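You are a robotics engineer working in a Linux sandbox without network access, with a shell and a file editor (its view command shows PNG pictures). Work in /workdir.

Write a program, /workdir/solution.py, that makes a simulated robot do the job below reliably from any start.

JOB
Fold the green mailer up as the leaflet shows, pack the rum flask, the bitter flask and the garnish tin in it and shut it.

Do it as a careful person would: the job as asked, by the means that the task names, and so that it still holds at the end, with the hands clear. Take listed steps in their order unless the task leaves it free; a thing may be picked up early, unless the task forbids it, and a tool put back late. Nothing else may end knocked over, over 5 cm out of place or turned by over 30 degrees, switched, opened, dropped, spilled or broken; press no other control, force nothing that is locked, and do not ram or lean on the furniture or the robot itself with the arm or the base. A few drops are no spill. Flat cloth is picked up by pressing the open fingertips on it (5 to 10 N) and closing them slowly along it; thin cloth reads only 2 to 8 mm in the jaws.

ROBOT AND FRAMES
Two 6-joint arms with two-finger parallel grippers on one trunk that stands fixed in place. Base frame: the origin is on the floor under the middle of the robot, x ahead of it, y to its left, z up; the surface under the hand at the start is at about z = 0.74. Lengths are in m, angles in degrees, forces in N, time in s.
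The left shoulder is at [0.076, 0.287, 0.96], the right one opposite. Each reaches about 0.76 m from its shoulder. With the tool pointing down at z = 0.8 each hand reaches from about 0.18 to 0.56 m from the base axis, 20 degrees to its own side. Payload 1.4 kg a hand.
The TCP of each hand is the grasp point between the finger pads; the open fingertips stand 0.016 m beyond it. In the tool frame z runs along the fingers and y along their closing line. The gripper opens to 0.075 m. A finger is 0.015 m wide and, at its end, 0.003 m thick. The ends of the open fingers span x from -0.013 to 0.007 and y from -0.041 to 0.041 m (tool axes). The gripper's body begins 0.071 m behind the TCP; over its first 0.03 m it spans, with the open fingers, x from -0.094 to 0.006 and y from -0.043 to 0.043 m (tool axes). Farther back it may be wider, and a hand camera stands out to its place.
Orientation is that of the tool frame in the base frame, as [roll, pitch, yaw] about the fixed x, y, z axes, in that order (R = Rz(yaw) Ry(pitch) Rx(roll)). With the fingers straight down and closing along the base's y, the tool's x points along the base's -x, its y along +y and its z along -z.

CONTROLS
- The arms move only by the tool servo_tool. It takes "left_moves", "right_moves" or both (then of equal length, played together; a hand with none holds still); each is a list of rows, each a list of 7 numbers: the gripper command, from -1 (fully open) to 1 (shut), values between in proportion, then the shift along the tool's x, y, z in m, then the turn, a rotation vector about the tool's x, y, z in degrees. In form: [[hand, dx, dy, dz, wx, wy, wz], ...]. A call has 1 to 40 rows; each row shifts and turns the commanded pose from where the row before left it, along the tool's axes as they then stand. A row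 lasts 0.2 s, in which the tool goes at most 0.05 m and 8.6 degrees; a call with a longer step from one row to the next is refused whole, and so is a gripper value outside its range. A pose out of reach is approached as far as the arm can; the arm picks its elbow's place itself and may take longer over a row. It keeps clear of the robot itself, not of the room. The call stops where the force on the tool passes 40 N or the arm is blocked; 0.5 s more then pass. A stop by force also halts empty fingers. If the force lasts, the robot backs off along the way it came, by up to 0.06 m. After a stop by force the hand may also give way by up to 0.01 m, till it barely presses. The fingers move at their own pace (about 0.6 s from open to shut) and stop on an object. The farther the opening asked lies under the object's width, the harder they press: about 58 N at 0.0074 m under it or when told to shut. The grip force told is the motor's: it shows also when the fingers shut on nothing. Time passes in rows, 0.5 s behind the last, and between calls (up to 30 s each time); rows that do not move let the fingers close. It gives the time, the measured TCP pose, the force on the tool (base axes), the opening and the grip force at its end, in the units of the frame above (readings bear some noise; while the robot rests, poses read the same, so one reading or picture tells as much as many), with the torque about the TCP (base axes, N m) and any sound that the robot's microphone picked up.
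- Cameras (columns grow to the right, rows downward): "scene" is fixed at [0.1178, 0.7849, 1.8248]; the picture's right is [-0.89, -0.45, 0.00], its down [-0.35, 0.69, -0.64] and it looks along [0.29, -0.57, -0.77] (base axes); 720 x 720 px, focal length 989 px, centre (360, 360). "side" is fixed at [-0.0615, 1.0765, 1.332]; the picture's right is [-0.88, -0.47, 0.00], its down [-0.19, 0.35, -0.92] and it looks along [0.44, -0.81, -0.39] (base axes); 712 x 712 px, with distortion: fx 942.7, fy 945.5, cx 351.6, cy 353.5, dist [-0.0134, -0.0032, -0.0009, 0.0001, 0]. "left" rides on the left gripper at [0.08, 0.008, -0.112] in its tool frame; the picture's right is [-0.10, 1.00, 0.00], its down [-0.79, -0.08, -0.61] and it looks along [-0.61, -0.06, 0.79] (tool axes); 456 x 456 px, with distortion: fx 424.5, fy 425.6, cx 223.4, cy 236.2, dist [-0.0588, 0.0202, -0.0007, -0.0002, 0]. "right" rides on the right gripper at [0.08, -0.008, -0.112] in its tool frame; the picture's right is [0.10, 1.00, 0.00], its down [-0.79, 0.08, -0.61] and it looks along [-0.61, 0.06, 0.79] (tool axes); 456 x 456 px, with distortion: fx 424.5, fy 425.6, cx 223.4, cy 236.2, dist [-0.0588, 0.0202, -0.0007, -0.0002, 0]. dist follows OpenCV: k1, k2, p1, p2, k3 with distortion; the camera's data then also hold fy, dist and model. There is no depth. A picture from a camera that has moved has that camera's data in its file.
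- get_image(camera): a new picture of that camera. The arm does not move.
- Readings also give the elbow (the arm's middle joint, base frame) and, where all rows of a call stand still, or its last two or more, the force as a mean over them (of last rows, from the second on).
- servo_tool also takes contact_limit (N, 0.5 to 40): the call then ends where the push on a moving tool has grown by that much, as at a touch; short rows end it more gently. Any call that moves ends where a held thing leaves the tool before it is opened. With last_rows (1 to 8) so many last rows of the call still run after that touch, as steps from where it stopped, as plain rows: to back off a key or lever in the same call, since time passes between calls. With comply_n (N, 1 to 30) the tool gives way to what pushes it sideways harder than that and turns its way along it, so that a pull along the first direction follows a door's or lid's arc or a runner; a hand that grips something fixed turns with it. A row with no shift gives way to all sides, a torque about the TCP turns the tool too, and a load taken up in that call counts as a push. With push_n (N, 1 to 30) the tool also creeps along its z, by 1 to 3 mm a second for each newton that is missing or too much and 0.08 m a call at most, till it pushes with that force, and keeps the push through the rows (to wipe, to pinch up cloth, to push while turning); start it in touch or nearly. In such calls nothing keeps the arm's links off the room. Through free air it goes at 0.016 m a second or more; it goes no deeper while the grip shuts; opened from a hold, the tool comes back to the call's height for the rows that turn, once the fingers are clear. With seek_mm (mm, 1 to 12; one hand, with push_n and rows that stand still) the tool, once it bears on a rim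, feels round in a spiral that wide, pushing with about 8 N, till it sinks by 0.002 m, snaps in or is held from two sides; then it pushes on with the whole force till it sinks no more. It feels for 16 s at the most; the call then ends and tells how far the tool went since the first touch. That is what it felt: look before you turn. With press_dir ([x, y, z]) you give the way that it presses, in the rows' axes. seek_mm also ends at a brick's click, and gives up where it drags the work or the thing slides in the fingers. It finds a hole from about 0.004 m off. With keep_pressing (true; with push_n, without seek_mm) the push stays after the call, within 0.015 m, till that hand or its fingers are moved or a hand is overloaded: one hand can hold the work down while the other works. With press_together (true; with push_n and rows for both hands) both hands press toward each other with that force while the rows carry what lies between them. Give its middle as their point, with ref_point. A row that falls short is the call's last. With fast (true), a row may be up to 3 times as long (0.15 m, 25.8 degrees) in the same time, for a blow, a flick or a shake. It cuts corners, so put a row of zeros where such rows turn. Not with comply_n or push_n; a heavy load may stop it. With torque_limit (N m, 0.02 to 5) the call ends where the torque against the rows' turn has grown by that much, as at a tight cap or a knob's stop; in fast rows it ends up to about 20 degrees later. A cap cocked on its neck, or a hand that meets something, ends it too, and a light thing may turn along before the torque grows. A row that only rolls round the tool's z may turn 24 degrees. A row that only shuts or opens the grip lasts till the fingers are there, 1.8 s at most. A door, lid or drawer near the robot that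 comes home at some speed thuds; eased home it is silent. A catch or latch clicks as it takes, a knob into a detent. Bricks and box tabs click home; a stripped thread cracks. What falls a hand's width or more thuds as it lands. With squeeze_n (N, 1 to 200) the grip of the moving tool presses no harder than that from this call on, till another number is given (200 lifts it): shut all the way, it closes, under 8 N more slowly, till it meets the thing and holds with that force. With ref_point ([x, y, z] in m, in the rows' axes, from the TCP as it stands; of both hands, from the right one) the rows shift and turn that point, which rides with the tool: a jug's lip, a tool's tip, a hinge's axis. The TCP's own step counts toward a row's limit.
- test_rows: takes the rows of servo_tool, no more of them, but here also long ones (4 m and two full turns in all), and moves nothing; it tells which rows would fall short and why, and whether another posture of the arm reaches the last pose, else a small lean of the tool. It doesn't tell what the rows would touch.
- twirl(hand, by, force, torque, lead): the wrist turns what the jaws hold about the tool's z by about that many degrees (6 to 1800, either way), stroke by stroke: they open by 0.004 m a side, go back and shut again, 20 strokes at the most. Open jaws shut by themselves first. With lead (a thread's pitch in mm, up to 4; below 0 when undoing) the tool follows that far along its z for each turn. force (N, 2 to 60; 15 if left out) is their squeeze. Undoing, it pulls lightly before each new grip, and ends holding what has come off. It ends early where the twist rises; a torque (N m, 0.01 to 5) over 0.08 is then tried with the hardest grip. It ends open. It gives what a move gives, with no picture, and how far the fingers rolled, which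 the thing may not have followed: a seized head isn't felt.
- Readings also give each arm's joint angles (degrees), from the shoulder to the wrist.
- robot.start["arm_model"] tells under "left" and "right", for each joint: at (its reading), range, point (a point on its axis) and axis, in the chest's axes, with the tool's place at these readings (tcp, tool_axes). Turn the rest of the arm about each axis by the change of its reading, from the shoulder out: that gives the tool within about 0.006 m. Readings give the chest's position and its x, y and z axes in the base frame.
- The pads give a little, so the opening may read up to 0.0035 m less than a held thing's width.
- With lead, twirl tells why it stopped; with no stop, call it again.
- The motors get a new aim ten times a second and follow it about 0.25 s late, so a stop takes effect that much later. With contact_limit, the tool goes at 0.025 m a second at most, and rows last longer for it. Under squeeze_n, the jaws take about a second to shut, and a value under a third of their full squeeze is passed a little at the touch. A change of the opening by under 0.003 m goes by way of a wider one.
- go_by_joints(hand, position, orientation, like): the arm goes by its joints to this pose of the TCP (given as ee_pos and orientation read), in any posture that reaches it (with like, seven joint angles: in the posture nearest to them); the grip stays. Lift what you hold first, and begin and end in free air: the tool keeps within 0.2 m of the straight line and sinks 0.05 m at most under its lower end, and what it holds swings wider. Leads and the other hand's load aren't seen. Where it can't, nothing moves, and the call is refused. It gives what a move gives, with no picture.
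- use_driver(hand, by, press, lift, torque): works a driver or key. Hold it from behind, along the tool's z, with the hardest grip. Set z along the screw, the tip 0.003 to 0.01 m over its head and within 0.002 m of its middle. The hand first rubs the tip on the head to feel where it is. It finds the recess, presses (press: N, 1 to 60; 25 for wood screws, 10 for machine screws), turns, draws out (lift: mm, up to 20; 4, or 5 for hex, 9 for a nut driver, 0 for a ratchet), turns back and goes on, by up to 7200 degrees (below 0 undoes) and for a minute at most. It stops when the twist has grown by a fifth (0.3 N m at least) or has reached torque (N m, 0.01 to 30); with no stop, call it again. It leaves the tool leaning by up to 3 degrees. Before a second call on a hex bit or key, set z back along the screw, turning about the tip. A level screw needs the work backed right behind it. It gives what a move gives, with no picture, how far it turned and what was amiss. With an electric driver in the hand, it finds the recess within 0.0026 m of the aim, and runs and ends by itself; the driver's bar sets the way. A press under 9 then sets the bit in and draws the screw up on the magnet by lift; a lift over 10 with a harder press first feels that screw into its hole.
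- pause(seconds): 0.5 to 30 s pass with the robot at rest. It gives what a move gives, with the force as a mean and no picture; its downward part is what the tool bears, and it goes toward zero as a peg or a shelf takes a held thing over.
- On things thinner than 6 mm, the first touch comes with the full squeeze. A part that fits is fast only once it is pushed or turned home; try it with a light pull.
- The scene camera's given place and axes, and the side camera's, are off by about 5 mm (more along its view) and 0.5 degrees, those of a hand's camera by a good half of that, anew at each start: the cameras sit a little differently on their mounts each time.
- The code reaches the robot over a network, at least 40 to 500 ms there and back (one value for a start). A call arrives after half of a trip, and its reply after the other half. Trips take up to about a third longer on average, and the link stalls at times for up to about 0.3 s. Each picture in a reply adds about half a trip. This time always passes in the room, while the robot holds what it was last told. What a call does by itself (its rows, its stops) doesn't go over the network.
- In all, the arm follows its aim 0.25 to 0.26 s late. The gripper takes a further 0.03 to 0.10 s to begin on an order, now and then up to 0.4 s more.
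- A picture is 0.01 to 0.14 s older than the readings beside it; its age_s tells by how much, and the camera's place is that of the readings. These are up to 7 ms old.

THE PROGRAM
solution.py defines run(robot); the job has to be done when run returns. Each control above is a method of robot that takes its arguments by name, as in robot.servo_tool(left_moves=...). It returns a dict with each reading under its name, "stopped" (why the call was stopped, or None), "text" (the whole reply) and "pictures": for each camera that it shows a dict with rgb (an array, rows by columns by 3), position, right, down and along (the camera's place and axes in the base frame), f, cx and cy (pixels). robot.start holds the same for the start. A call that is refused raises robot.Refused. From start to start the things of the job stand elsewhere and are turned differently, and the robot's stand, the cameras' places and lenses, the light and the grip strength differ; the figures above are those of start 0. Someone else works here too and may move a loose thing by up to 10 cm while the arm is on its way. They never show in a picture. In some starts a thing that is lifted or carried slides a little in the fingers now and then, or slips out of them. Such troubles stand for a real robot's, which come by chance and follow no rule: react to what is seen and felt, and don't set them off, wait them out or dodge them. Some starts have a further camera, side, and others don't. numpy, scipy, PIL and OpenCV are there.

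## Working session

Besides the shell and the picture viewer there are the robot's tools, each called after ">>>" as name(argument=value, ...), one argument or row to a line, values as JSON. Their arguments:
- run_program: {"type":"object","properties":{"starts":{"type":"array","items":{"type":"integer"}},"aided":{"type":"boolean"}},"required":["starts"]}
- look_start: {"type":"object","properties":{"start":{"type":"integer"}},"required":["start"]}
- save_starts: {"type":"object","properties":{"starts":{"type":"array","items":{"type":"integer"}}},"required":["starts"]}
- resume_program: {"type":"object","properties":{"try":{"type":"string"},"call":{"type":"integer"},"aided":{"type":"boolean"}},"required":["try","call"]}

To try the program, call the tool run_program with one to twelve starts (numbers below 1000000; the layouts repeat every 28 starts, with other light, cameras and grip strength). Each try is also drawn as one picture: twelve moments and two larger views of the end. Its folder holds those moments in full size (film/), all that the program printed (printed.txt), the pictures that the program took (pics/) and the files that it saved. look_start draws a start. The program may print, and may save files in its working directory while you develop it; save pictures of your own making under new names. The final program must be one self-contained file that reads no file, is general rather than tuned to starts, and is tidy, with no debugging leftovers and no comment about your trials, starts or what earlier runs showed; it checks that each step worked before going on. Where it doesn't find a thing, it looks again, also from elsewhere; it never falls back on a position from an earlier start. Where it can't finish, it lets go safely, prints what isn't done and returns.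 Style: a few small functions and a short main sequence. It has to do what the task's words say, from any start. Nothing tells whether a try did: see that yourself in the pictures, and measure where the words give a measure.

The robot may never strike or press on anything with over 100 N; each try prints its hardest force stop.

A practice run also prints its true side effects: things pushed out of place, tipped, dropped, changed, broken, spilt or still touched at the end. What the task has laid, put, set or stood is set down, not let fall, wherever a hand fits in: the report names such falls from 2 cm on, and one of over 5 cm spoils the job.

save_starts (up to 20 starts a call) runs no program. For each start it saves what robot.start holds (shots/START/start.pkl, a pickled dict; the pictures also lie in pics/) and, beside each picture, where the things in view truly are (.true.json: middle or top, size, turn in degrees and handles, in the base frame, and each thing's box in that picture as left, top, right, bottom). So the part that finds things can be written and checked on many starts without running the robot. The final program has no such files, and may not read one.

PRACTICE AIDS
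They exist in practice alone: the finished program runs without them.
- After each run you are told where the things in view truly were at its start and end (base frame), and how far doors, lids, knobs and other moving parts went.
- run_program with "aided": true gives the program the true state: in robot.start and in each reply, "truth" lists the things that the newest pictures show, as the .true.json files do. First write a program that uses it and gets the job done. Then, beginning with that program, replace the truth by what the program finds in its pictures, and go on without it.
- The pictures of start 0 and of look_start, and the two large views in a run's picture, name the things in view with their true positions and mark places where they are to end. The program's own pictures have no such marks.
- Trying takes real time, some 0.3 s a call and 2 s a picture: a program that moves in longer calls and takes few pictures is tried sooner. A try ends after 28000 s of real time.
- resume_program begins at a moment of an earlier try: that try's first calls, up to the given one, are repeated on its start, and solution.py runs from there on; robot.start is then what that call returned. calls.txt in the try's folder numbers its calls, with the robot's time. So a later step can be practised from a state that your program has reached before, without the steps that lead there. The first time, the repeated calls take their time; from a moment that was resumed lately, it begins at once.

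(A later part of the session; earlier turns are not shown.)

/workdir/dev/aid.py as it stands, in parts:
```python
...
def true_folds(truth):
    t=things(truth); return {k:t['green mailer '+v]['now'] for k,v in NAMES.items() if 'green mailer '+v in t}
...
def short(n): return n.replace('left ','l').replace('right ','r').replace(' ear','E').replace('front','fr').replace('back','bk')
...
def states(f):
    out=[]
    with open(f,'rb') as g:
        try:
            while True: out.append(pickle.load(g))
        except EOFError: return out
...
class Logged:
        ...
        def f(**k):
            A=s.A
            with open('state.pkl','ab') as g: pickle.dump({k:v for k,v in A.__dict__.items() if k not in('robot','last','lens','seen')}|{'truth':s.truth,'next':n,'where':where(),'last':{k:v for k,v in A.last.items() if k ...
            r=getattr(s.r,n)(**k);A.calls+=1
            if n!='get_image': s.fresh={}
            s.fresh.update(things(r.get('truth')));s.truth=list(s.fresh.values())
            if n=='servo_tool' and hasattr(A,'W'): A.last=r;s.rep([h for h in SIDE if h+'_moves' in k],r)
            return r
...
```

```bash
cd /workdir; for s in 145 155; do echo "=== $s"; sed -n '/== stage 9/,$p' runs/076_start$s/log.txt | cut -c1-200 | head -62; done
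```

```text
=== 145
== stage 9 roll the right wall call 312 t 558
#313 lift_side:174 r[251 -20 70]e[1 0 0]F[1 -2 2]w0.2 
#314 lift_side:175 r[245 -20 11]e[2 0 -1]F[0 -1 3]w0.2 
#315 lift_side:176 l[-51 -55 48]e[-3 -1 -1]F[1 1 0]w2.7 fr=82 louter=2 ltop=2 box[2 2 18|-5 -6 0] 
#316 lift_side:177 r[209 -20 10]e[1 0 0]F[0 0 3]w0.2 box[1 2 18|-5 -6 0] 
#317 lift_side:178 l[-46 -56 29]e[-2 -2 -1]F[-3 1 11]w2.7 fr=87 louter=1 router=10 rtop=6 rinner=5 box[2 3 0|0 0 0] 
#318 lift_side:180 r[190 -9 56]e[-1 1 1]F[-1 0 2]w0.2 router=42 rtop=1 rinner=1 box[2 3 0|0 0 1] 
#319 lift_side:181 r[240 -10 51]e[1 0 -1]F[-2 1 -4]w0.2 box[2 3 0|0 0 1] 
  look lift_side:183 v3 n310 sh0.86 err[-2.2 0.0 -0.2] bk:86>85(1)/86 lid:0>2(2)/0 router:48>42(1)/42 rtop:5>-4(2)/1
#323 roll_side:196 r[86 -9 105]e[7 1 -2]F[8 -4 1]w0.2 rfrE=90 router=90 rtop=14 rinner=12 
#324 roll_side:198 r[93 0 91]e[-4 0 3]F[-2 1 2]w61.5 rtop=37 
#325 roll_side:198 r[74 3 55]e[1 2 3]F[3 -1 5]w70.0 rtop=80 rinner=10 
#326 roll_side:198 r[75 4 21]e[-2 9 6]F[3 -1 4]w55.1 rwing=-1 rtop=93 rinner=40 
#327 roll_side:198 r[87 1 13]e[-2 9 5]F[4 -1 1]w30.0 rtop=95 rinner=65 
#328 latch:210 r[97 0 16]e[2 7 -1]F[5 -1 -2]w8.5 rtop=70 rinner=110 box[3 0 0|0 0 0] 
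#329 latch:211 r[98 -1 16]e[3 6 -1]F[4 -1 -2]w8.9 box[3 -1 0|0 0 -1] 
#330 latch:212 r[98 -2 14]e[3 5 6]F[2 0 8]w8.9 box[3 -1 0|0 0 -1] 
#331 latch:214 r[99 -2 14]e[4 5 6]F[-1 0 0]w29.8 box[3 -1 0|0 0 -1] 
#332 latch:210 r[98 -4 14]e[3 3 -3]F[4 -2 -2]w8.6 box[3 -1 0|0 0 -1] 
#333 latch:211 r[98 -4 14]e[3 3 -3]F[4 -1 -1]w9.1 box[3 -1 0|0 0 -1] 
#334 latch:212 r[98 -5 12]e[3 2 4]F[5 -2 5]w9.2 rtop=71 box[3 -1 0|0 0 -1] 
#335 latch:214 r[99 -5 12]e[4 2 4]F[-1 2 0]w30.1 rtop=70 box[3 -1 0|0 0 -1] 
#336 latch:216 r[96 -51 81]e[1 -1 -1]F[-8 4 -1]w30.1 box[3 -1 0|0 0 -1] 
#337 latch:217 r[97 -8 85]e[0 -2 0]F[-3 2 0]w0.2 box[3 -1 0|0 0 -1] 
#338 latch:218 r[95 -7 71]e[-1 -1 2]F[-2 1 1]w0.2 box[3 -1 0|0 0 -1] 
#339 latch:219 r[96 -8 66]e[0 -2 0]F[5 -4 16]w0.2 rinner=109 box[3 -1 0|0 0 -1] 
#340 latch:220 r[97 -4 89]e[1 2 -1]F[-6 4 -1]w0.2 box[3 -1 0|0 0 -1] 
#341 latch:221 r[166 -15 99]e[-1 1 -1]F[-4 3 0]w0.2 box[3 -1 0|0 0 -1] 
#342 roll_side:200 r[479 -107 185]e[1 0 0]F[-2 -2 -1]w74.9 box[3 -1 -1|0 0 -1] 
  look roll_side:201 v3 n482 sh0.93 err[-1.4 2.1 0.5] bk:85>84(1)/85 lid:2>1(1)/0 router:90>95(7)/? rtop:90>92(8)/70 rinner:90>92(10)/108
#346 lift_side:174 r[250 -19 71]e[0 1 1]F[2 -4 1]w0.0 
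#347 lift_side:175 r[242 -20 13]e[-1 0 1]F[1 0 2]w0.0 
#348 lift_side:176 l[-51 -58 48]e[-1 0 -1]F[0 0 -1]w2.7 fr=82 louter=2 rfrE=87 router=52 rtop=50 box[1 -1 17|-5 -5 0] 
#349 lift_side:177 r[209 -22 9]e[1 -2 -1]F[2 -4 4]w0.0 rbkE=88 rinner=64 box[1 -1 17|-5 -5 0] 
#350 lift_side:178 l[-47 -59 29]e[-1 -1 -1]F[-1 1 10]w2.7 fr=87 louter=1 
#351 lift_side:180 r[192 -8 56]e[0 2 1]F[1 -2 2]w0.0 
#352 lift_side:181 r[239 -9 51]e[0 1 -1]F[-1 4 -4]w0.0 
  look lift_side:183 v3 n301 sh0.85 err[-3.6 1.2 0.1] bk:84>84(1)/86 lid:1>1(2)/0 router:48>52(1)/52 rtop:5>91(7)/50 !rinner:4>4(1)/64
#356 roll_side:196 r[80 -9 107]e[0 1 0]F[4 -2 0]w0.0 box[3 -1 0|0 0 0] 
#357 roll_side:198 r[97 0 86]e[0 0 -3]F[-1 2 0]w62.4 box[3 -1 0|0 0 0] 
#358 roll_side:198 r[72 12 70]e[-1 12 17]F[13 -10 30]w69.1 rfrE=119 rbkE=118 router=56 rtop=106 rinner=5 box[-6 6 0|0 0 5] 
#359 roll_side:198 r[72 17 77]e[-5 21 61]F[4 -5 16]w69.2 rfrE=121 rbkE=120 rtop=113 rinner=-3 box[-6 6 0|0 0 5] stopped in row 3 (right hand): the force on the tool passed its limit at 44 N (the readi
While trying to roll the right wall: stopped in row 3 (right hand): the force on the tool passed its limit at 44 N (the readings are from after the stop); the commanded pose is now the measured one.
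#362 get_clear:20 l[-49 -54 29]e[0 1 0]F[0 -2 0]w22.7 fr=76 rfrE=107 rbkE=90 rtop=96 rinner=14 box[-9 8 0|1 0 4] 
#363 get_clear:21 l[-72 -57 112]e[1 0 -1]F[0 0 -1]w22.7 fr=58 rfrE=93 router=50 rtop=90 rinner=19 box[-15 20 0|1 0 -1] 
#364 get_clear:20 r[71 19 81]e[-1 0 1]F[-1 1 2]w74.4 rfrE=90 router=48 box[-16 20 0|1 0 -1] 
#365 get_clear:21 r[93 -7 156]e[-1 0 -1]F[2 0 -1]w74.4 fr=51 rfrE=88 rtop=62 rinner=16 box[-16 18 0|0 0 -1] 
#366  l[-320 -206 184]e[-3 1 0]F[-1 1 0]w75.0 box[-16 18 0|0 0 -1] 
#367  r[478 -104 184]e[0 0 -1]F[-1 0 0]w74.4 box[-16 18 0|0 0 -1] 
  look  v3 n852 sh0.66 err[-0.6 4.2 0.1] fr:88>50(1)/51 bk:84>86(1)/? lid:1>1(1)/? flap:-0>-1(1)/-2 !rtop:90>90(1)/62 !rinner:90>90(2)/16
#371 pinch:98 l[-36 -83 78]e[-1 2 0]F[0 -1 1]w46.8 box[1 -4 -1|0 1 0] 
  look pinch:99 v3 n596 sh0.73 err[-2.0 0.2 -0.3] fr:50>52(1)/51 bk:86>85(1)/86 lid:1>1(1)/0 !rinner:90>90(2)/16
#375 pinch:102 l[-36 -82 56]e[-1 3 1]F[0 0 2]w45.7 
#376 pinch:103 l[-36 -83 24]e[-1 1 0]F[0 -1 1]w45.7 
#377 pinch:104 l[-36 -83 24]e[-1 1 -1]F[-1 -1 0]w25.8 
#378 pinch:106 l[-34 -80 24]e[1 2 -3]F[-1 -2 4]w20.0 fr=58 
#379 pinch:108 l[-33 -62 35]e[2 -4 -3]F[0 -4 1]w2.4 fr=88 box[4 -6 2|-2 0 0] 
#380 pinch:114 l[-32 -63 30]e[3 -5 -5]F[1 2 2]w2.4 box[4 -6 0|0 0 1] 
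#381 pinch:114 l[-32 -64 29]e[3 -6 -1]F[0 1 15]w2.4 box[4 -6 0|0 0 0] 
#382 pinch:117 l[-33 -63 30]e[2 -5 0]F[0 -4 5]w2.4 box[4 -6 -1|0 0 0] 
  look pinch:118 v3 n497 sh0.69 err[-2.1 2.9 0.7] bk:85>85(1)/85 lid:1>0(1)/0 !router:90>90(1)/46
#386 bring:171 l[-37 -53 31]e[0 5 1]F[-1 1 2]w2.4 box[-1 5 0|0 0 0] 
=== 155
== stage 9 roll the right wall call 269 t 578
#270 slide:191 l[-63 -54 25]e[-2 1 0]F[1 2 14]w2.3 box[-17 5 0|0 0 -1] 
#271 lift_side:174 r[250 -19 70]e[0 1 0]F[0 0 4]w0.1 box[3 5 0|0 0 -1] 
#272 lift_side:175 r[243 -20 12]e[0 0 0]F[1 -3 2]w0.1 box[3 5 0|0 0 -1] 
#273 lift_side:176 l[-47 -53 44]e[-1 2 -1]F[1 1 0]w2.3 fr=82 louter=2 ltop=2 box[2 5 18|-5 -6 -1] 
#274 lift_side:177 r[207 -22 10]e[-1 -2 0]F[2 -2 3]w0.1 box[1 5 17|-5 -6 -1] 
#275 lift_side:178 l[-44 -53 25]e[-2 1 -1]F[1 -2 15]w2.3 fr=87 louter=1 router=10 rtop=6 rinner=5 box[2 6 0|0 0 0] 
#276 lift_side:180 r[190 -11 56]e[-1 -1 0]F[-2 2 0]w0.1 router=42 rtop=1 rinner=1 box[1 6 0|0 0 0] 
#277 lift_side:181 r[257 -12 51]e[-1 -1 -1]F[0 1 1]w0.1 box[2 6 0|0 0 0] 
#278 slide:191 l[-25 -53 25]e[-2 2 0]F[-2 1 14]w2.3 box[19 6 0|0 0 1] 
  look lift_side:183 v3 n290 sh0.78 err[-4.5 -0.5 0.1] bk:88>89(1)/88 lid:-1>-4(2)/-0 router:48>38(1)/41 rtop:5>5(4)/1
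#282 roll_side:196 r[86 -10 105]e[6 0 -3]F[8 -4 1]w0.1 router=90 rtop=15 rinner=12 box[4 1 0|0 0 0] 
#283 roll_side:198 r[92 0 91]e[-4 0 2]F[-2 0 1]w62.1 rtop=37 box[4 1 0|0 0 0] 
#284 roll_side:198 r[73 3 55]e[0 2 2]F[3 -1 2]w70.5 rtop=81 rinner=10 box[4 1 0|0 0 0] 
#285 roll_side:198 r[75 -2 18]e[-3 2 2]F[7 -4 1]w55.6 rwing=-0 router=88 rtop=96 rinner=37 box[2 3 0|0 0 1] 
#286 roll_side:198 r[87 -5 10]e[-3 2 1]F[-7 5 0]w30.2 rinner=63 box[2 3 0|0 0 1] 
#287 latch:210 r[97 -9 12]e[2 -2 -5]F[6 -2 -4]w8.5 router=90 rtop=70 rinner=110 box[4 2 0|0 0 0] 
#288 latch:211 r[98 -9 12]e[3 -2 -5]F[5 -2 -6]w8.5 box[4 2 0|0 0 0] 
#289 latch:212 r[98 -9 10]e[3 -2 2]F[-5 3 2]w8.5 box[4 2 0|0 0 0] 
#290 latch:214 r[96 -8 9]e[1 -1 1]F[5 -2 0]w29.7 box[4 2 0|0 0 0] 
#291 latch:210 r[98 -9 11]e[3 -2 -6]F[-4 2 -3]w8.5 box[4 2 0|0 0 0] 
#292 latch:211 r[98 -10 12]e[3 -3 -5]F[6 -2 -2]w9.1 box[5 2 1|2 0 0] 
#293 latch:212 r[98 -10 9]e[3 -3 1]F[-1 1 2]w9.1 box[5 2 0|0 0 0] 
#294 latch:214 r[96 -8 9]e[1 -1 1]F[3 -1 0]w30.1 rinner=109 box[4 2 0|0 0 0] 
#295 latch:216 r[95 -51 80]e[0 -1 -2]F[5 -3 -1]w30.1 box[4 2 0|0 0 0] 
#296 latch:217 r[96 -8 84]e[0 -2 -1]F[-4 2 -1]w0.2 box[4 2 0|0 0 0] 
#297 latch:218 r[95 -7 70]e[-1 -1 1]F[-3 1 1]w0.2 box[4 2 0|0 0 0] 
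#298 latch:219 r[93 -8 64]e[-3 -2 -2]F[0 0 12]w0.2 box[4 2 0|0 0 0] 
#299 latch:220 r[96 -7 89]e[0 -1 -1]F[3 -2 -1]w0.2 box[4 2 0|0 0 0] 
#300 latch:221 r[166 -17 100]e[0 -1 0]F[-5 3 0]w0.2 box[4 2 0|0 0 0] 
#301 roll_side:200 r[530 -113 185]e[-1 0 0]F[1 1 1]w74.7 box[5 1 -1|0 0 -1] 
  look roll_side:201 v3 n499 sh0.96 err[-0.7 0.7 0.7] bk:89>87(1)/86 lid:-4>-0(1)/0 router:90>91(1)/? rtop:90>93(7)/70 rinner:90>92(9)/108
#305 slide:191 l[-63 -60 24]e[-1 2 -1]F[1 -1 11]w2.3 rinner=64 box[-15 -1 0|0 0 -1] 
#306 lift_side:174 r[250 -22 70]e[0 -2 0]F[1 -2 3]w0.0 router=52 rtop=52 box[4 -1 0|0 0 -1] 
#307 lift_side:175 r[242 -22 13]e[-1 -2 1]F[0 -2 2]w0.0 box[4 -1 0|0 0 -1] 
#308 lift_side:176 l[-48 -60 44]e[-2 2 0]F[2 -1 0]w2.3 fr=82 louter=2 box[2 -2 18|-5 -5 -2] 
#309 lift_side:177 r[207 -21 11]e[-1 -1 1]F[0 -1 -1]w0.0 rbkE=88 box[2 -2 18|-5 -6 -2] 
#310 lift_side:178 l[-44 -60 25]e[-2 2 -1]F[-1 2 12]w2.3 fr=87 louter=1 
#311 lift_side:180 r[190 -10 56]e[-1 0 1]F[-1 0 1]w0.0 
#312 lift_side:181 r[257 -12 52]e[0 -1 0]F[-2 2 -2]w0.0 box[3 -2 0|0 0 -1] 
#313 slide:191 l[-26 -61 25]e[-2 1 -1]F[-2 0 14]w2.3 box[19 -2 0|0 0 0] 
  look lift_side:183 v3 n275 sh0.84 err[-4.3 -0.2 0.3] bk:87>83(1)/86 lid:-0>6(2)/0 router:48>48(1)/51 rtop:5>78(2)/52 !rinner:4>4(1)/64
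#317 roll_side:196 r[78 -11 109]e[-1 -1 2]F[7 -5 0]w0.0 box[4 1 0|0 0 0] 
#318 roll_side:198 r[96 -2 88]e[-1 -1 -1]F[1 -1 0]w61.8 box[4 1 0|0 0 0] 
#319 roll_side:198 r[73 -1 71]e[0 -1 19]F[16 -11 31]w69.4 bk=89 rfrE=148 rbkE=156 router=62 rtop=84 rinner=30 box[4 1 0|0 0 0] 
#320 roll_side:198 r[70 2 82]e[-8 6 66]F[2 -2 13]w69.8 bk=87 rfrE=151 rbkE=151 router=65 rtop=74 rinner=40 box[4 1 0|0 0 0] stopped in row 2 (right hand): the force on the tool passed its limit at 42 
While trying to roll the right wall: stopped in row 2 (right hand): the force on the tool passed its limit at 42 N (the readings are from after the stop); the commanded pose is now the measured one.
#323 get_clear:20 l[-40 -57 26]e[0 0 0]F[0 0 0]w22.1 rfrE=109 rbkE=105 rtop=63 rinner=52 box[4 1 0|0 0 0] 
#324 get_clear:21 l[-64 -58 108]e[1 0 -1]F[0 0 -2]w22.1 rbkE=91 box[4 1 0|1 0 0] 
#325 get_clear:20 r[67 3 87]e[-2 0 2]F[0 1 2]w74.7 fr=84 rfrE=108 box[4 2 0|1 0 0] 
#326 get_clear:21 r[94 -19 160]e[1 0 -2]F[0 0 -2]w74.8 fr=51 rfrE=90 router=52 rtop=56 box[4 1 0|1 0 -1] 
#327  l[-223 -146 184]e[0 1 0]F[0 0 -1]w74.9 box[4 2 0|0 0 0] 
#328  r[531 -113 185]e[0 0 0]F[0 4 0]w74.8 box[4 1 0|0 0 -1] 
  look  v3 n654 sh0.56 err[-1.2 -3.1 -0.1] fr:88>57(1)/51 bk:83>80(1)/86 lid:6>7(2)/0 flap:-3>-5(5)/-2
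#332 pinch:98 l[-46 -82 83]e[-1 0 0]F[0 1 1]w42.2 box[1 3 0|0 0 0] 
  look pinch:99 v3 n594 sh0.83 err[0.1 -1.0 0.4] fr:57>52(1)/51 bk:80>85(1)/86 lid:7>2(2)/0 !rinner:90>90(2)/52
#336 pinch:102 l[-46 -84 55]e[-1 0 1]F[0 0 1]w46.0 
#337 pinch:103 l[-46 -85 25]e[-1 0 1]F[1 0 1]w46.0 
#338 pinch:104 l[-45 -82 25]e[0 2 1]F[-2 3 -3]w29.3 fr=53 stopped in row 4 (left hand): the held thing left the tool; the commanded pose is now the measured one
#341 pinch:104 l[-43 -83 25]e[2 1 1]F[0 -2 1]w25.9 
#342 pinch:106 l[-45 -79 26]e[0 4 -1]F[2 -2 6]w20.5 fr=60 
#343 pinch:108 l[-47 -60 35]e[-2 -2 -3]F[1 -2 2]w2.5 fr=87 bk=85 box[-3 -4 3|-3 0 -1] 
```

```bash
cd /workdir; for s in 141 142 147 151 152 153 154 157 158 161; do echo "=== $s"; grep -E "latch:(210|212|218|219)|CLICK" runs/076_start$s/log.txt | cut -c1-130 | sed 's/THE ROBOT.*CLICK/CLICK/'; done
```

```text
=== 141
#269 latch:210 r[96 -4 16]e[1 3 -1]F[-1 1 -3]w8.8 rtop=72 rinner=108 box[3 1 0|0 0 0] 
#271 latch:212 r[97 -4 14]e[2 3 6]F[-3 3 6]w8.8 box[3 1 0|0 0 0] 
#273 latch:210 r[97 -8 11]e[2 -1 -6]F[-3 2 0]w8.3 rtop=79 box[3 1 0|0 0 0] 
#275 latch:212 r[98 -9 9]e[3 -2 1]F[3 -2 2]w9.1 box[4 1 0|0 0 0] 
#279 latch:218 r[96 -7 70]e[0 -1 1]F[0 0 1]w0.1 box[4 1 0|0 0 0] 
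#280 latch:219 r[95 -8 62]e[0 -2 -4]F[-1 -1 14]w0.1 rtop=94 rinner=87 box[4 1 0|0 0 0] HEARD: CLICK, CLICK 
#357 latch:210 l[-100 -5 16]e[-5 2 -1]F[-3 2 -9]w8.3 louter=90 ltop=70 linner=110 box[-7 3 1|1 1 0] 
#359 latch:212 l[-100 -6 10]e[-5 1 2]F[-3 -4 10]w9.3 ltop=76 linner=104 box[-7 2 0|0 0 0] 
#361 latch:210 l[-101 -8 15]e[-6 -1 -2]F[-3 0 -10]w8.5 ltop=78 box[-9 2 2|0 2 1] 
#363 latch:212 l[-101 -7 9]e[-6 0 1]F[-2 0 3]w9.1 box[-8 3 0|1 0 0] 
#367 latch:218 l[-99 -7 70]e[0 -1 1]F[0 0 1]w0.0 box[-8 3 0|0 0 0] 
#368 latch:219 l[-98 -9 65]e[1 -3 -1]F[0 -3 14]w0.0 ltop=94 linner=86 box[-8 3 0|0 0 0] HEARD: CLICK, CLICK 
=== 142
#290 latch:210 r[96 -3 17]e[1 4 0]F[4 -2 -3]w8.3 router=90 rtop=74 rinner=106 box[3 0 0|0 0 0] 
#292 latch:212 r[97 -4 14]e[2 3 6]F[1 -1 7]w9.2 box[4 -1 0|0 0 -1] 
#294 latch:210 r[97 -5 14]e[2 2 -3]F[3 -2 -4]w8.5 rtop=80 box[4 -1 0|0 0 -1] HEARD: CLICK, CLICK 
#296 latch:212 r[98 -5 12]e[3 2 4]F[4 -3 7]w9.1 box[4 -1 0|0 0 -1] 
#300 latch:218 r[96 -6 70]e[0 0 1]F[0 -1 1]w0.1 box[3 -1 0|0 0 0] 
#301 latch:219 r[95 -7 64]e[-1 -1 -2]F[0 -1 15]w0.1 rtop=94 rinner=86 box[4 -1 0|0 0 0] 
#379 latch:210 l[-98 -6 15]e[-3 1 -2]F[-3 3 -7]w8.8 louter=90 ltop=73 linner=108 box[-6 2 1|1 1 1] 
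#381 latch:212 l[-99 -7 10]e[-4 0 2]F[-3 -5 13]w9.1 ltop=80 linner=100 box[-6 2 0|0 0 1] HEARD: CLICK, CLICK 
#383 latch:210 l[-101 -9 14]e[-6 -2 -3]F[-3 3 -10]w8.2 box[-8 1 1|0 1 2] 
#385 latch:212 l[-100 -8 9]e[-5 -1 1]F[-4 -1 3]w9.5 box[-7 2 0|1 0 1] 
#389 latch:218 l[-98 -6 70]e[0 0 1]F[0 -1 0]w0.1 box[-8 2 0|1 0 1] 
#390 latch:219 l[-98 -8 65]e[1 -2 -1]F[0 -3 14]w0.1 ltop=91 linner=90 box[-8 2 0|0 0 1] 
=== 147
#314 latch:210 r[97 -4 17]e[2 3 0]F[-3 4 -3]w8.7 rtop=74 rinner=106 
#316 latch:212 r[97 -4 14]e[2 3 6]F[4 -2 7]w9.0 
#318 latch:210 r[97 -6 12]e[2 1 -5]F[1 1 -2]w8.5 box[3 1 0|0 0 0] 
#320 latch:212 r[99 -7 9]e[4 0 1]F[-1 2 3]w9.1 box[4 0 0|0 0 0] 
#324 latch:218 r[96 -6 70]e[-1 0 1]F[0 0 1]w0.0 box[4 0 0|0 0 0] 
#325 latch:219 r[95 -6 63]e[-2 0 -3]F[0 -1 13]w0.0 rtop=93 rinner=88 box[4 0 0|0 0 0] HEARD: CLICK, CLICK 
#402 latch:210 l[-101 -2 18]e[-6 5 1]F[-3 5 -7]w8.4 louter=90 ltop=70 linner=110 box[-7 0 0|1 0 1] 
#404 latch:212 l[-102 -2 12]e[-7 5 4]F[-2 -2 10]w9.1 ltop=80 linner=100 box[-7 0 0|0 0 1] HEARD: CLICK, CLICK 
#406 latch:210 l[-102 -6 15]e[-7 1 -2]F[-3 3 -8]w8.5 box[-7 0 1|0 1 1] 
#408 latch:212 l[-102 -6 11]e[-7 1 3]F[-3 -3 11]w9.2 box[-7 0 0|0 0 0] 
#412 latch:218 l[-101 -7 70]e[-1 -1 1]F[1 0 1]w0.0 box[-7 0 0|0 0 0] 
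#413 latch:219 l[-100 -8 66]e[0 -2 0]F[0 -1 14]w0.0 ltop=90 linner=90 box[-7 0 -1|0 0 0] 
=== 151
#276 latch:210 r[94 -3 16]e[-1 4 -1]F[5 -1 -4]w8.5 rtop=72 rinner=108 
#278 latch:212 r[95 -4 14]e[0 3 6]F[5 -3 6]w8.7 
#280 latch:210 r[95 -6 14]e[0 1 -3]F[-3 4 -3]w8.6 rtop=78 
#282 latch:212 r[95 -6 13]e[0 1 5]F[4 -1 5]w9.2 
#286 latch:218 r[93 -6 72]e[-1 0 3]F[0 0 2]w0.0 
#287 latch:219 r[92 -8 64]e[-1 -2 -2]F[2 -4 13]w0.0 rtop=88 rinner=92 HEARD: CLICK, CLICK 
#365 latch:210 l[-99 -4 17]e[-4 3 0]F[-2 3 -4]w8.5 ltop=71 linner=109 box[-5 1 0|0 0 1] 
#367 latch:212 l[-99 -4 11]e[-4 3 3]F[-3 -2 8]w9.5 ltop=80 linner=100 box[-5 0 0|0 0 1] HEARD: CLICK, CLICK 
#369 latch:210 l[-101 -8 15]e[-6 -1 -2]F[-2 3 -10]w8.4 box[-8 0 2|0 1 1] 
#371 latch:212 l[-101 -7 9]e[-6 0 1]F[-3 -3 7]w9.3 fr=87 box[-7 1 0|0 0 0] 
#375 latch:218 l[-100 -7 69]e[0 -1 0]F[0 0 1]w0.0 box[-7 1 0|0 0 0] 
#376 latch:219 l[-99 -10 64]e[1 -4 -2]F[0 -3 14]w0.0 ltop=90 linner=91 box[-7 1 0|0 0 0] 
=== 152
#275 latch:210 r[96 -7 16]e[1 0 -1]F[3 -1 -3]w8.2 rtop=72 rinner=108 
#277 latch:212 r[97 -7 13]e[2 0 5]F[0 -1 7]w9.1 router=90 
#279 latch:210 r[96 -7 13]e[1 0 -4]F[0 0 -2]w8.2 
#281 latch:212 r[97 -8 10]e[2 -1 2]F[4 -3 4]w9.4 
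#285 latch:218 r[94 -6 70]e[-1 0 1]F[2 -1 2]w0.0 rtop=81 rinner=98 HEARD: CLICK, CLICK 
#286 latch:219 r[92 -8 64]e[-2 -2 -2]F[0 -2 15]w0.0 rtop=94 rinner=86 
#360 latch:210 l[-97 -9 15]e[-2 -2 -2]F[-1 -1 -8]w8.7 louter=90 ltop=71 linner=109 box[-3 0 0|0 0 0] 
#362 latch:212 l[-98 -9 11]e[-3 -2 3]F[-1 -4 13]w9.0 ltop=80 linner=100 box[-3 0 0|0 0 0] HEARD: CLICK, CLICK 
#364 latch:210 l[-98 -10 13]e[-3 -3 -4]F[-1 2 -8]w8.5 box[-5 0 1|1 1 0] 
#366 latch:212 l[-98 -10 10]e[-3 -3 2]F[-3 -5 9]w8.5 box[-5 0 0|0 0 0] 
#370 latch:218 l[-96 -7 69]e[0 -1 0]F[1 -1 1]w0.0 box[-5 0 0|0 0 0] 
#371 latch:219 l[-96 -9 64]e[0 -3 -2]F[0 -5 16]w0.0 ltop=94 linner=86 box[-5 0 0|0 0 0] 
=== 153
#295 latch:210 r[98 -5 14]e[3 2 -3]F[4 -3 -3]w8.5 rtop=73 rinner=107 box[8 6 0|1 0 0] 
#297 latch:212 r[98 -6 12]e[3 1 4]F[0 0 5]w9.3 router=90 box[7 5 0|0 0 0] 
#299 latch:210 r[100 -7 12]e[5 0 -5]F[1 -1 -1]w8.3 box[9 5 1|1 0 -1] 
#301 latch:212 r[98 -7 8]e[3 0 0]F[4 -3 2]w9.0 box[8 5 0|0 0 0] 
#305 latch:218 r[96 -6 70]e[0 0 1]F[3 -2 1]w0.3 rtop=79 rinner=100 box[7 6 0|0 0 0] 
#306 latch:219 r[93 -6 63]e[-3 0 -3]F[2 -2 12]w0.3 rtop=83 rinner=96 box[7 6 0|0 0 0] HEARD: CLICK, CLICK 
#384 latch:210 l[-99 -8 15]e[-4 -1 -2]F[-2 1 -7]w8.3 fr=88 louter=90 ltop=73 linner=107 box[-4 10 1|0 0 0] 
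#386 latch:212 l[-100 -8 9]e[-5 -1 1]F[-2 -2 8]w9.7 ltop=80 linner=100 box[-5 9 0|0 0 0] HEARD: CLICK, CLICK 
#388 latch:210 l[-101 -9 14]e[-6 -2 -3]F[-2 5 -10]w8.7 box[-7 9 1|1 1 0] 
#390 latch:212 l[-101 -8 9]e[-6 -1 1]F[-3 -4 8]w9.4 box[-6 10 0|0 0 0] 
#394 latch:218 l[-100 -5 70]e[-1 1 1]F[0 0 2]w0.0 box[-6 10 0|0 0 0] 
#395 latch:219 l[-99 -6 66]e[1 0 0]F[0 -3 15]w0.0 ltop=90 linner=90 box[-6 10 0|0 0 0] 
=== 154
#294 latch:210 r[92 4 22]e[-3 11 5]F[-2 2 1]w8.3 bk=82 rwing=27 rtop=70 rinner=110 box[-2 5 0|0 0 1] 
#296 latch:212 r[92 4 19]e[-3 11 11]F[3 -1 10]w9.2 rtop=73 rinner=107 box[-2 5 0|0 0 1] 
#298 latch:210 r[96 -6 12]e[1 1 -5]F[-2 1 -1]w8.4 box[1 4 1|0 0 1] 
#300 latch:212 r[98 -8 9]e[3 -1 1]F[4 -3 2]w9.5 box[2 3 0|0 0 0] 
#304 latch:218 r[95 -6 71]e[-1 0 2]F[4 -2 2]w0.0 rtop=79 rinner=100 box[2 3 0|0 0 0] 
#305 latch:219 r[92 -7 65]e[-3 -1 -1]F[3 -2 13]w0.0 rtop=81 box[2 3 0|0 0 0] HEARD: CLICK, CLICK 
#380 latch:210 l[-98 -7 16]e[-3 0 -1]F[-2 1 -9]w8.3 louter=90 ltop=71 linner=109 box[-3 1 1|1 0 -1] 
#382 latch:212 l[-99 -7 10]e[-4 0 2]F[-3 -4 6]w9.3 ltop=80 linner=100 box[-4 1 0|0 0 0] HEARD: CLICK, CLICK 
#384 latch:210 l[-100 -8 14]e[-5 -1 -3]F[-3 2 -9]w8.7 box[-5 1 1|1 1 0] 
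#386 latch:212 l[-100 -8 10]e[-5 -1 2]F[-2 -1 3]w9.4 box[-5 1 0|1 0 0] 
#390 latch:218 l[-97 -5 71]e[1 1 2]F[-1 0 1]w0.0 box[-5 1 0|0 0 0] 
#391 latch:219 l[-95 -6 65]e[3 0 -1]F[0 -2 11]w0.0 ltop=89 linner=91 box[-5 1 0|0 0 0] 
=== 157
#311 latch:210 r[95 -2 17]e[0 5 0]F[5 -1 -3]w8.4 rtop=74 rinner=106 
#313 latch:212 r[96 -3 15]e[1 4 7]F[-2 1 8]w9.2 rtop=77 rinner=103 
#315 latch:210 r[97 -8 13]e[2 -1 -4]F[3 -1 -1]w8.3 rtop=79 rinner=101 box[3 0 0|1 0 0] 
#317 latch:212 r[98 -9 10]e[3 -2 2]F[3 -3 3]w9.2 router=90 box[4 0 0|0 0 0] 
#321 latch:218 r[96 -8 70]e[1 -2 1]F[3 -1 2]w0.2 rinner=98 box[4 0 0|0 0 0] HEARD: CLICK, CLICK 
#322 latch:219 r[97 -9 65]e[1 -3 -1]F[2 -2 16]w0.2 rtop=94 rinner=86 box[4 0 0|0 0 0] 
#395 latch:210 l[-98 -5 16]e[-3 2 -1]F[-2 0 -7]w8.5 louter=90 ltop=72 linner=108 box[-3 0 1|0 1 0] 
#397 latch:212 l[-99 -6 12]e[-4 1 4]F[-1 -4 14]w9.3 ltop=80 linner=100 box[-4 0 0|0 0 0] HEARD: CLICK, CLICK 
#399 latch:210 l[-100 -8 14]e[-5 -1 -3]F[-1 2 -8]w8.2 box[-6 0 2|0 1 0] 
#401 latch:212 l[-100 -7 9]e[-5 0 1]F[-2 -2 6]w9.3 box[-6 1 0|0 0 0] 
#405 latch:218 l[-99 -5 70]e[-1 1 1]F[0 -1 1]w0.0 box[-6 1 0|0 0 0] 
#406 latch:219 l[-98 -7 65]e[0 -1 -1]F[0 -3 14]w0.0 ltop=93 linner=88 box[-6 1 0|0 0 0] 
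=== 158
#325 latch:210 r[95 -4 16]e[0 3 -1]F[-3 1 -3]w8.5 rtop=74 rinner=106 box[1 3 0|0 0 1] 
#327 latch:212 r[96 -5 13]e[1 2 5]F[-2 1 7]w9.2 box[1 3 0|0 0 1] 
#329 latch:210 r[96 -6 13]e[1 1 -4]F[-3 2 -5]w8.2 box[1 3 0|0 0 1] 
#331 latch:212 r[96 -7 11]e[1 0 3]F[-2 1 5]w9.0 rtop=78 
#335 latch:218 r[93 -6 70]e[-1 0 1]F[0 -1 1]w0.0 
#336 latch:219 r[93 -8 63]e[-2 -2 -3]F[3 -3 14]w0.0 rtop=91 rinner=89 HEARD: CLICK, CLICK 
#409 latch:210 l[-101 -3 16]e[-6 4 -1]F[-5 1 -6]w8.6 ltop=74 linner=107 box[-7 3 1|0 1 -1] 
#411 latch:212 l[-102 -3 11]e[-7 4 3]F[-1 -1 7]w9.7 ltop=80 linner=100 box[-7 2 0|0 0 -1] HEARD: CLICK, CLICK 
#413 latch:210 l[-102 -8 14]e[-7 -1 -3]F[-3 2 -9]w8.5 box[-8 1 2|0 1 0] 
#415 latch:212 l[-102 -8 8]e[-7 -1 0]F[-3 -1 10]w9.4 box[-8 2 0|0 0 0] 
#419 latch:218 l[-100 -7 68]e[0 -1 -1]F[1 0 2]w0.0 box[-8 2 0|0 0 -1] 
#420 latch:219 l[-99 -8 64]e[1 -2 -2]F[-1 -3 16]w0.0 ltop=94 linner=86 box[-8 2 0|0 0 -1] 
=== 161
#357 latch:210 r[97 -3 15]e[2 4 -2]F[5 -1 -5]w8.5 rtop=74 rinner=106 box[3 -1 0|0 0 0] 
#359 latch:212 r[98 -4 13]e[3 3 5]F[-1 2 6]w9.3 box[4 -1 0|0 0 0] 
#361 latch:210 r[98 -5 14]e[3 2 -3]F[5 -2 -4]w8.6 rtop=76 box[4 -1 0|0 0 0] 
#363 latch:212 r[99 -6 12]e[4 1 4]F[6 -3 7]w9.2 box[4 -1 0|0 0 0] 
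#367 latch:218 r[95 -7 71]e[-1 -1 2]F[0 0 0]w0.0 box[4 -1 0|0 0 0] 
#368 latch:219 r[94 -9 64]e[-2 -3 -2]F[0 0 13]w0.0 rtop=86 rinner=94 box[4 -1 0|0 0 0] HEARD: CLICK, CLICK 
#446 latch:210 l[-98 -5 16]e[-3 2 -1]F[-2 0 -8]w8.2 ltop=72 linner=108 box[-3 2 0|0 0 0] 
#448 latch:212 l[-99 -6 10]e[-4 1 2]F[-3 -4 12]w9.5 fr=88 ltop=80 linner=100 box[-3 2 0|0 0 0] HEARD: CLICK, CLICK 
#450 latch:210 l[-100 -9 14]e[-5 -2 -3]F[-3 2 -10]w8.3 box[-5 1 1|0 1 1] 
#452 latch:212 l[-101 -9 9]e[-6 -2 1]F[-3 -1 5]w8.3 box[-5 2 0|1 0 1] 
#456 latch:218 l[-99 -7 70]e[0 -1 1]F[0 0 1]w0.0 box[-5 2 0|1 0 1] 
#457 latch:219 l[-99 -9 65]e[0 -3 -1]F[-1 -6 17]w0.0 ltop=94 linner=86 box[-5 2 0|0 0 1] 
```

```bash
cd /workdir; cat > /tmp/q.py <<'E'
import sys;sys.path[:0]=['/workdir/dev','/workdir']
from aid import *
for s in (145,155,141,151,153,154):
    print('==',s)
    S=states('runs/076_start%d/state.pkl'%s)
    idx=[i for i,v in enumerate(S) if v['where'].startswith('latch')][:14]
    for i in [idx[0]-1]+idx:
        v=S[i+1];f=true_folds(v['truth'])
        if S[i]['where'][-3:] in('211','216','217','221'): continue
        print(v['calls'],S[i]['where'],' '.join('%s=%.1f'%(short(n),f[n]) for n in ('front','back','right front ear','right back ear','right outer','right top','right inner') if n in f))
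E
python3 /tmp/q.py; ls runs/076_start145 runs/076_start145/pics | head -20
```

```text
== 145
327 roll_side:198 fr=86.7 bk=85.1 rfrE=89.6 rbkE=89.6 router=90.0 rtop=94.9 rinner=64.7
328 latch:210 fr=86.8 bk=85.3 rfrE=89.8 rbkE=89.8 router=90.3 rtop=69.7 rinner=110.3
330 latch:212 fr=87.0 bk=85.3 rfrE=89.9 rbkE=89.9 router=90.3 rtop=70.4 rinner=109.7
331 latch:214 fr=87.0 bk=85.3 rfrE=89.5 rbkE=89.5 router=89.9 rtop=69.4 rinner=109.3
332 latch:210 fr=87.0 bk=85.3 rfrE=89.8 rbkE=89.8 router=90.3 rtop=70.9 rinner=109.2
334 latch:212 fr=87.1 bk=85.3 rfrE=89.9 rbkE=89.9 router=90.3 rtop=71.3 rinner=108.8
335 latch:214 fr=87.1 bk=85.3 rfrE=89.5 rbkE=89.5 router=89.8 rtop=69.5 rinner=109.1
338 latch:218 fr=87.0 bk=85.3 rfrE=89.5 rbkE=89.5 router=89.8 rtop=69.6 rinner=108.9
339 latch:219 fr=87.0 bk=85.3 rfrE=89.6 rbkE=89.6 router=89.9 rtop=69.8 rinner=108.6
340 latch:220 fr=87.0 bk=85.3 rfrE=89.5 rbkE=89.5 router=89.8 rtop=69.6 rinner=108.7
== 155
286 roll_side:198 fr=87.1 bk=86.0 rfrE=89.4 rbkE=89.4 router=89.1 rtop=97.8 rinner=62.7
287 latch:210 fr=86.9 bk=86.0 rfrE=89.6 rbkE=89.6 router=90.0 rtop=69.8 rinner=110.3
289 latch:212 fr=86.9 bk=86.0 rfrE=89.6 rbkE=89.6 router=90.0 rtop=69.9 rinner=110.2
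290 latch:214 fr=86.9 bk=86.0 rfrE=89.5 rbkE=89.5 router=89.9 rtop=69.4 rinner=109.3
291 latch:210 fr=86.9 bk=86.0 rfrE=89.6 rbkE=89.6 router=90.0 rtop=70.0 rinner=110.1
293 latch:212 fr=86.9 bk=86.0 rfrE=89.6 rbkE=89.6 router=90.0 rtop=70.3 rinner=109.8
294 latch:214 fr=86.9 bk=86.0 rfrE=89.5 rbkE=89.5 router=89.8 rtop=69.6 rinner=108.6
297 latch:218 fr=86.9 bk=86.0 rfrE=89.5 rbkE=89.5 router=89.8 rtop=69.7 rinner=108.3
298 latch:219 fr=86.9 bk=86.0 rfrE=89.5 rbkE=89.5 router=89.8 rtop=70.0 rinner=107.9
299 latch:220 fr=86.9 bk=86.0 rfrE=89.5 rbkE=89.5 router=89.8 rtop=69.8 rinner=108.1
== 141
268 roll_side:198 fr=86.8 bk=86.5 rfrE=89.4 rbkE=89.9 router=89.2 rtop=98.0 rinner=60.8
269 latch:210 fr=86.9 bk=86.6 rfrE=89.6 rbkE=89.6 router=90.0 rtop=71.9 rinner=108.2
271 latch:212 fr=86.9 bk=86.6 rfrE=89.6 rbkE=89.6 router=90.0 rtop=72.0 rinner=108.1
272 latch:214 fr=86.9 bk=86.6 rfrE=89.5 rbkE=89.5 router=89.7 rtop=76.2 rinner=103.0
273 latch:210 fr=86.9 bk=86.6 rfrE=89.6 rbkE=89.6 router=90.0 rtop=78.7 rinner=101.7
275 latch:212 fr=87.0 bk=86.6 rfrE=89.6 rbkE=89.6 router=90.0 rtop=78.7 rinner=101.6
276 latch:214 fr=87.0 bk=86.6 rfrE=89.5 rbkE=89.5 router=89.6 rtop=78.8 rinner=100.5
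279 latch:218 fr=87.0 bk=86.6 rfrE=89.5 rbkE=89.5 router=89.6 rtop=78.8 rinner=100.5
280 latch:219 fr=86.9 bk=86.6 rfrE=90.0 rbkE=90.0 router=90.4 rtop=93.8 rinner=86.6
281 latch:220 fr=86.9 bk=86.6 rfrE=89.5 rbkE=89.5 router=89.5 rtop=92.7 rinner=86.6
== 151
275 roll_side:198 fr=87.3 bk=86.0 rfrE=89.6 rbkE=89.6 router=89.9 rtop=98.5 rinner=60.2
276 latch:210 fr=87.3 bk=86.0 rfrE=89.6 rbkE=89.6 router=90.0 rtop=72.4 rinner=107.8
278 latch:212 fr=87.4 bk=86.0 rfrE=89.6 rbkE=89.6 router=90.0 rtop=72.6 rinner=107.6
279 latch:214 fr=87.4 bk=86.0 rfrE=89.5 rbkE=89.5 router=89.7 rtop=76.2 rinner=103.0
280 latch:210 fr=87.5 bk=86.0 rfrE=89.5 rbkE=89.5 router=90.0 rtop=77.9 rinner=102.5
282 latch:212 fr=87.5 bk=86.0 rfrE=89.6 rbkE=89.6 router=90.0 rtop=78.1 rinner=102.2
283 latch:214 fr=87.5 bk=86.0 rfrE=89.5 rbkE=89.5 router=89.6 rtop=78.0 rinner=101.2
286 latch:218 fr=87.5 bk=86.0 rfrE=89.5 rbkE=89.5 router=89.6 rtop=78.1 rinner=101.1
287 latch:219 fr=87.5 bk=86.0 rfrE=90.0 rbkE=90.0 router=90.4 rtop=88.3 rinner=92.1
288 latch:220 fr=87.5 bk=86.0 rfrE=89.5 rbkE=89.5 router=89.5 rtop=88.1 rinner=91.3
== 153
294 roll_side:198 fr=87.8 bk=85.9 rfrE=89.4 rbkE=89.7 router=89.1 rtop=97.6 rinner=62.9
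295 latch:210 fr=87.9 bk=86.1 rfrE=89.5 rbkE=89.5 router=89.9 rtop=72.8 rinner=107.4
297 latch:212 fr=87.9 bk=86.1 rfrE=89.8 rbkE=89.8 router=90.3 rtop=73.6 rinner=106.6
298 latch:214 fr=87.9 bk=86.1 rfrE=89.5 rbkE=89.5 router=89.7 rtop=76.0 rinner=103.2
299 latch:210 fr=87.9 bk=86.0 rfrE=89.5 rbkE=89.5 router=89.8 rtop=76.9 rinner=103.5
301 latch:212 fr=87.9 bk=86.0 rfrE=89.8 rbkE=89.9 router=90.3 rtop=77.2 rinner=103.0
302 latch:214 fr=87.9 bk=86.0 rfrE=89.5 rbkE=89.5 router=89.7 rtop=77.5 rinner=101.7
305 latch:218 fr=87.9 bk=86.0 rfrE=89.5 rbkE=89.5 router=89.6 rtop=79.4 rinner=99.8
306 latch:219 fr=87.9 bk=86.0 rfrE=90.0 rbkE=90.0 router=90.4 rtop=83.3 rinner=96.0
307 latch:220 fr=87.9 bk=86.0 rfrE=89.5 rbkE=89.5 router=89.6 rtop=83.3 rinner=96.0
== 154
293 roll_side:198 fr=87.7 bk=84.0 rfrE=89.4 rbkE=89.3 router=89.0 rtop=90.6 rinner=73.2
294 latch:210 fr=87.4 bk=82.0 rfrE=89.5 rbkE=89.6 router=90.0 rtop=69.6 rinner=110.5
296 latch:212 fr=87.3 bk=82.6 rfrE=89.6 rbkE=89.6 router=90.0 rtop=73.0 rinner=107.2
297 latch:214 fr=87.3 bk=82.8 rfrE=89.5 rbkE=89.5 router=89.7 rtop=74.6 rinner=104.5
298 latch:210 fr=87.3 bk=82.9 rfrE=89.5 rbkE=89.5 router=89.8 rtop=75.9 rinner=104.4
300 latch:212 fr=87.2 bk=83.0 rfrE=89.6 rbkE=89.6 router=90.0 rtop=76.1 rinner=104.1
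301 latch:214 fr=87.2 bk=83.1 rfrE=89.5 rbkE=89.5 router=89.7 rtop=76.0 rinner=103.1
304 latch:218 fr=87.2 bk=83.1 rfrE=89.5 rbkE=89.5 router=89.6 rtop=79.2 rinner=100.0
305 latch:219 fr=87.2 bk=83.2 rfrE=89.5 rbkE=90.1 router=89.8 rtop=80.8 rinner=98.5
306 latch:220 fr=87.2 bk=83.2 rfrE=89.5 rbkE=89.5 router=89.6 rtop=80.8 rinner=98.4
runs/076_start145:
calls.txt
film
film.png
log.txt
pics
printed.txt
solution.py
state.pkl

runs/076_start145/pics:
000_left.json
000_left.png
000_right.json
000_right.png
000_scene.json
000_scene.png
000_side.json
000_side.png
006_scene.json
```

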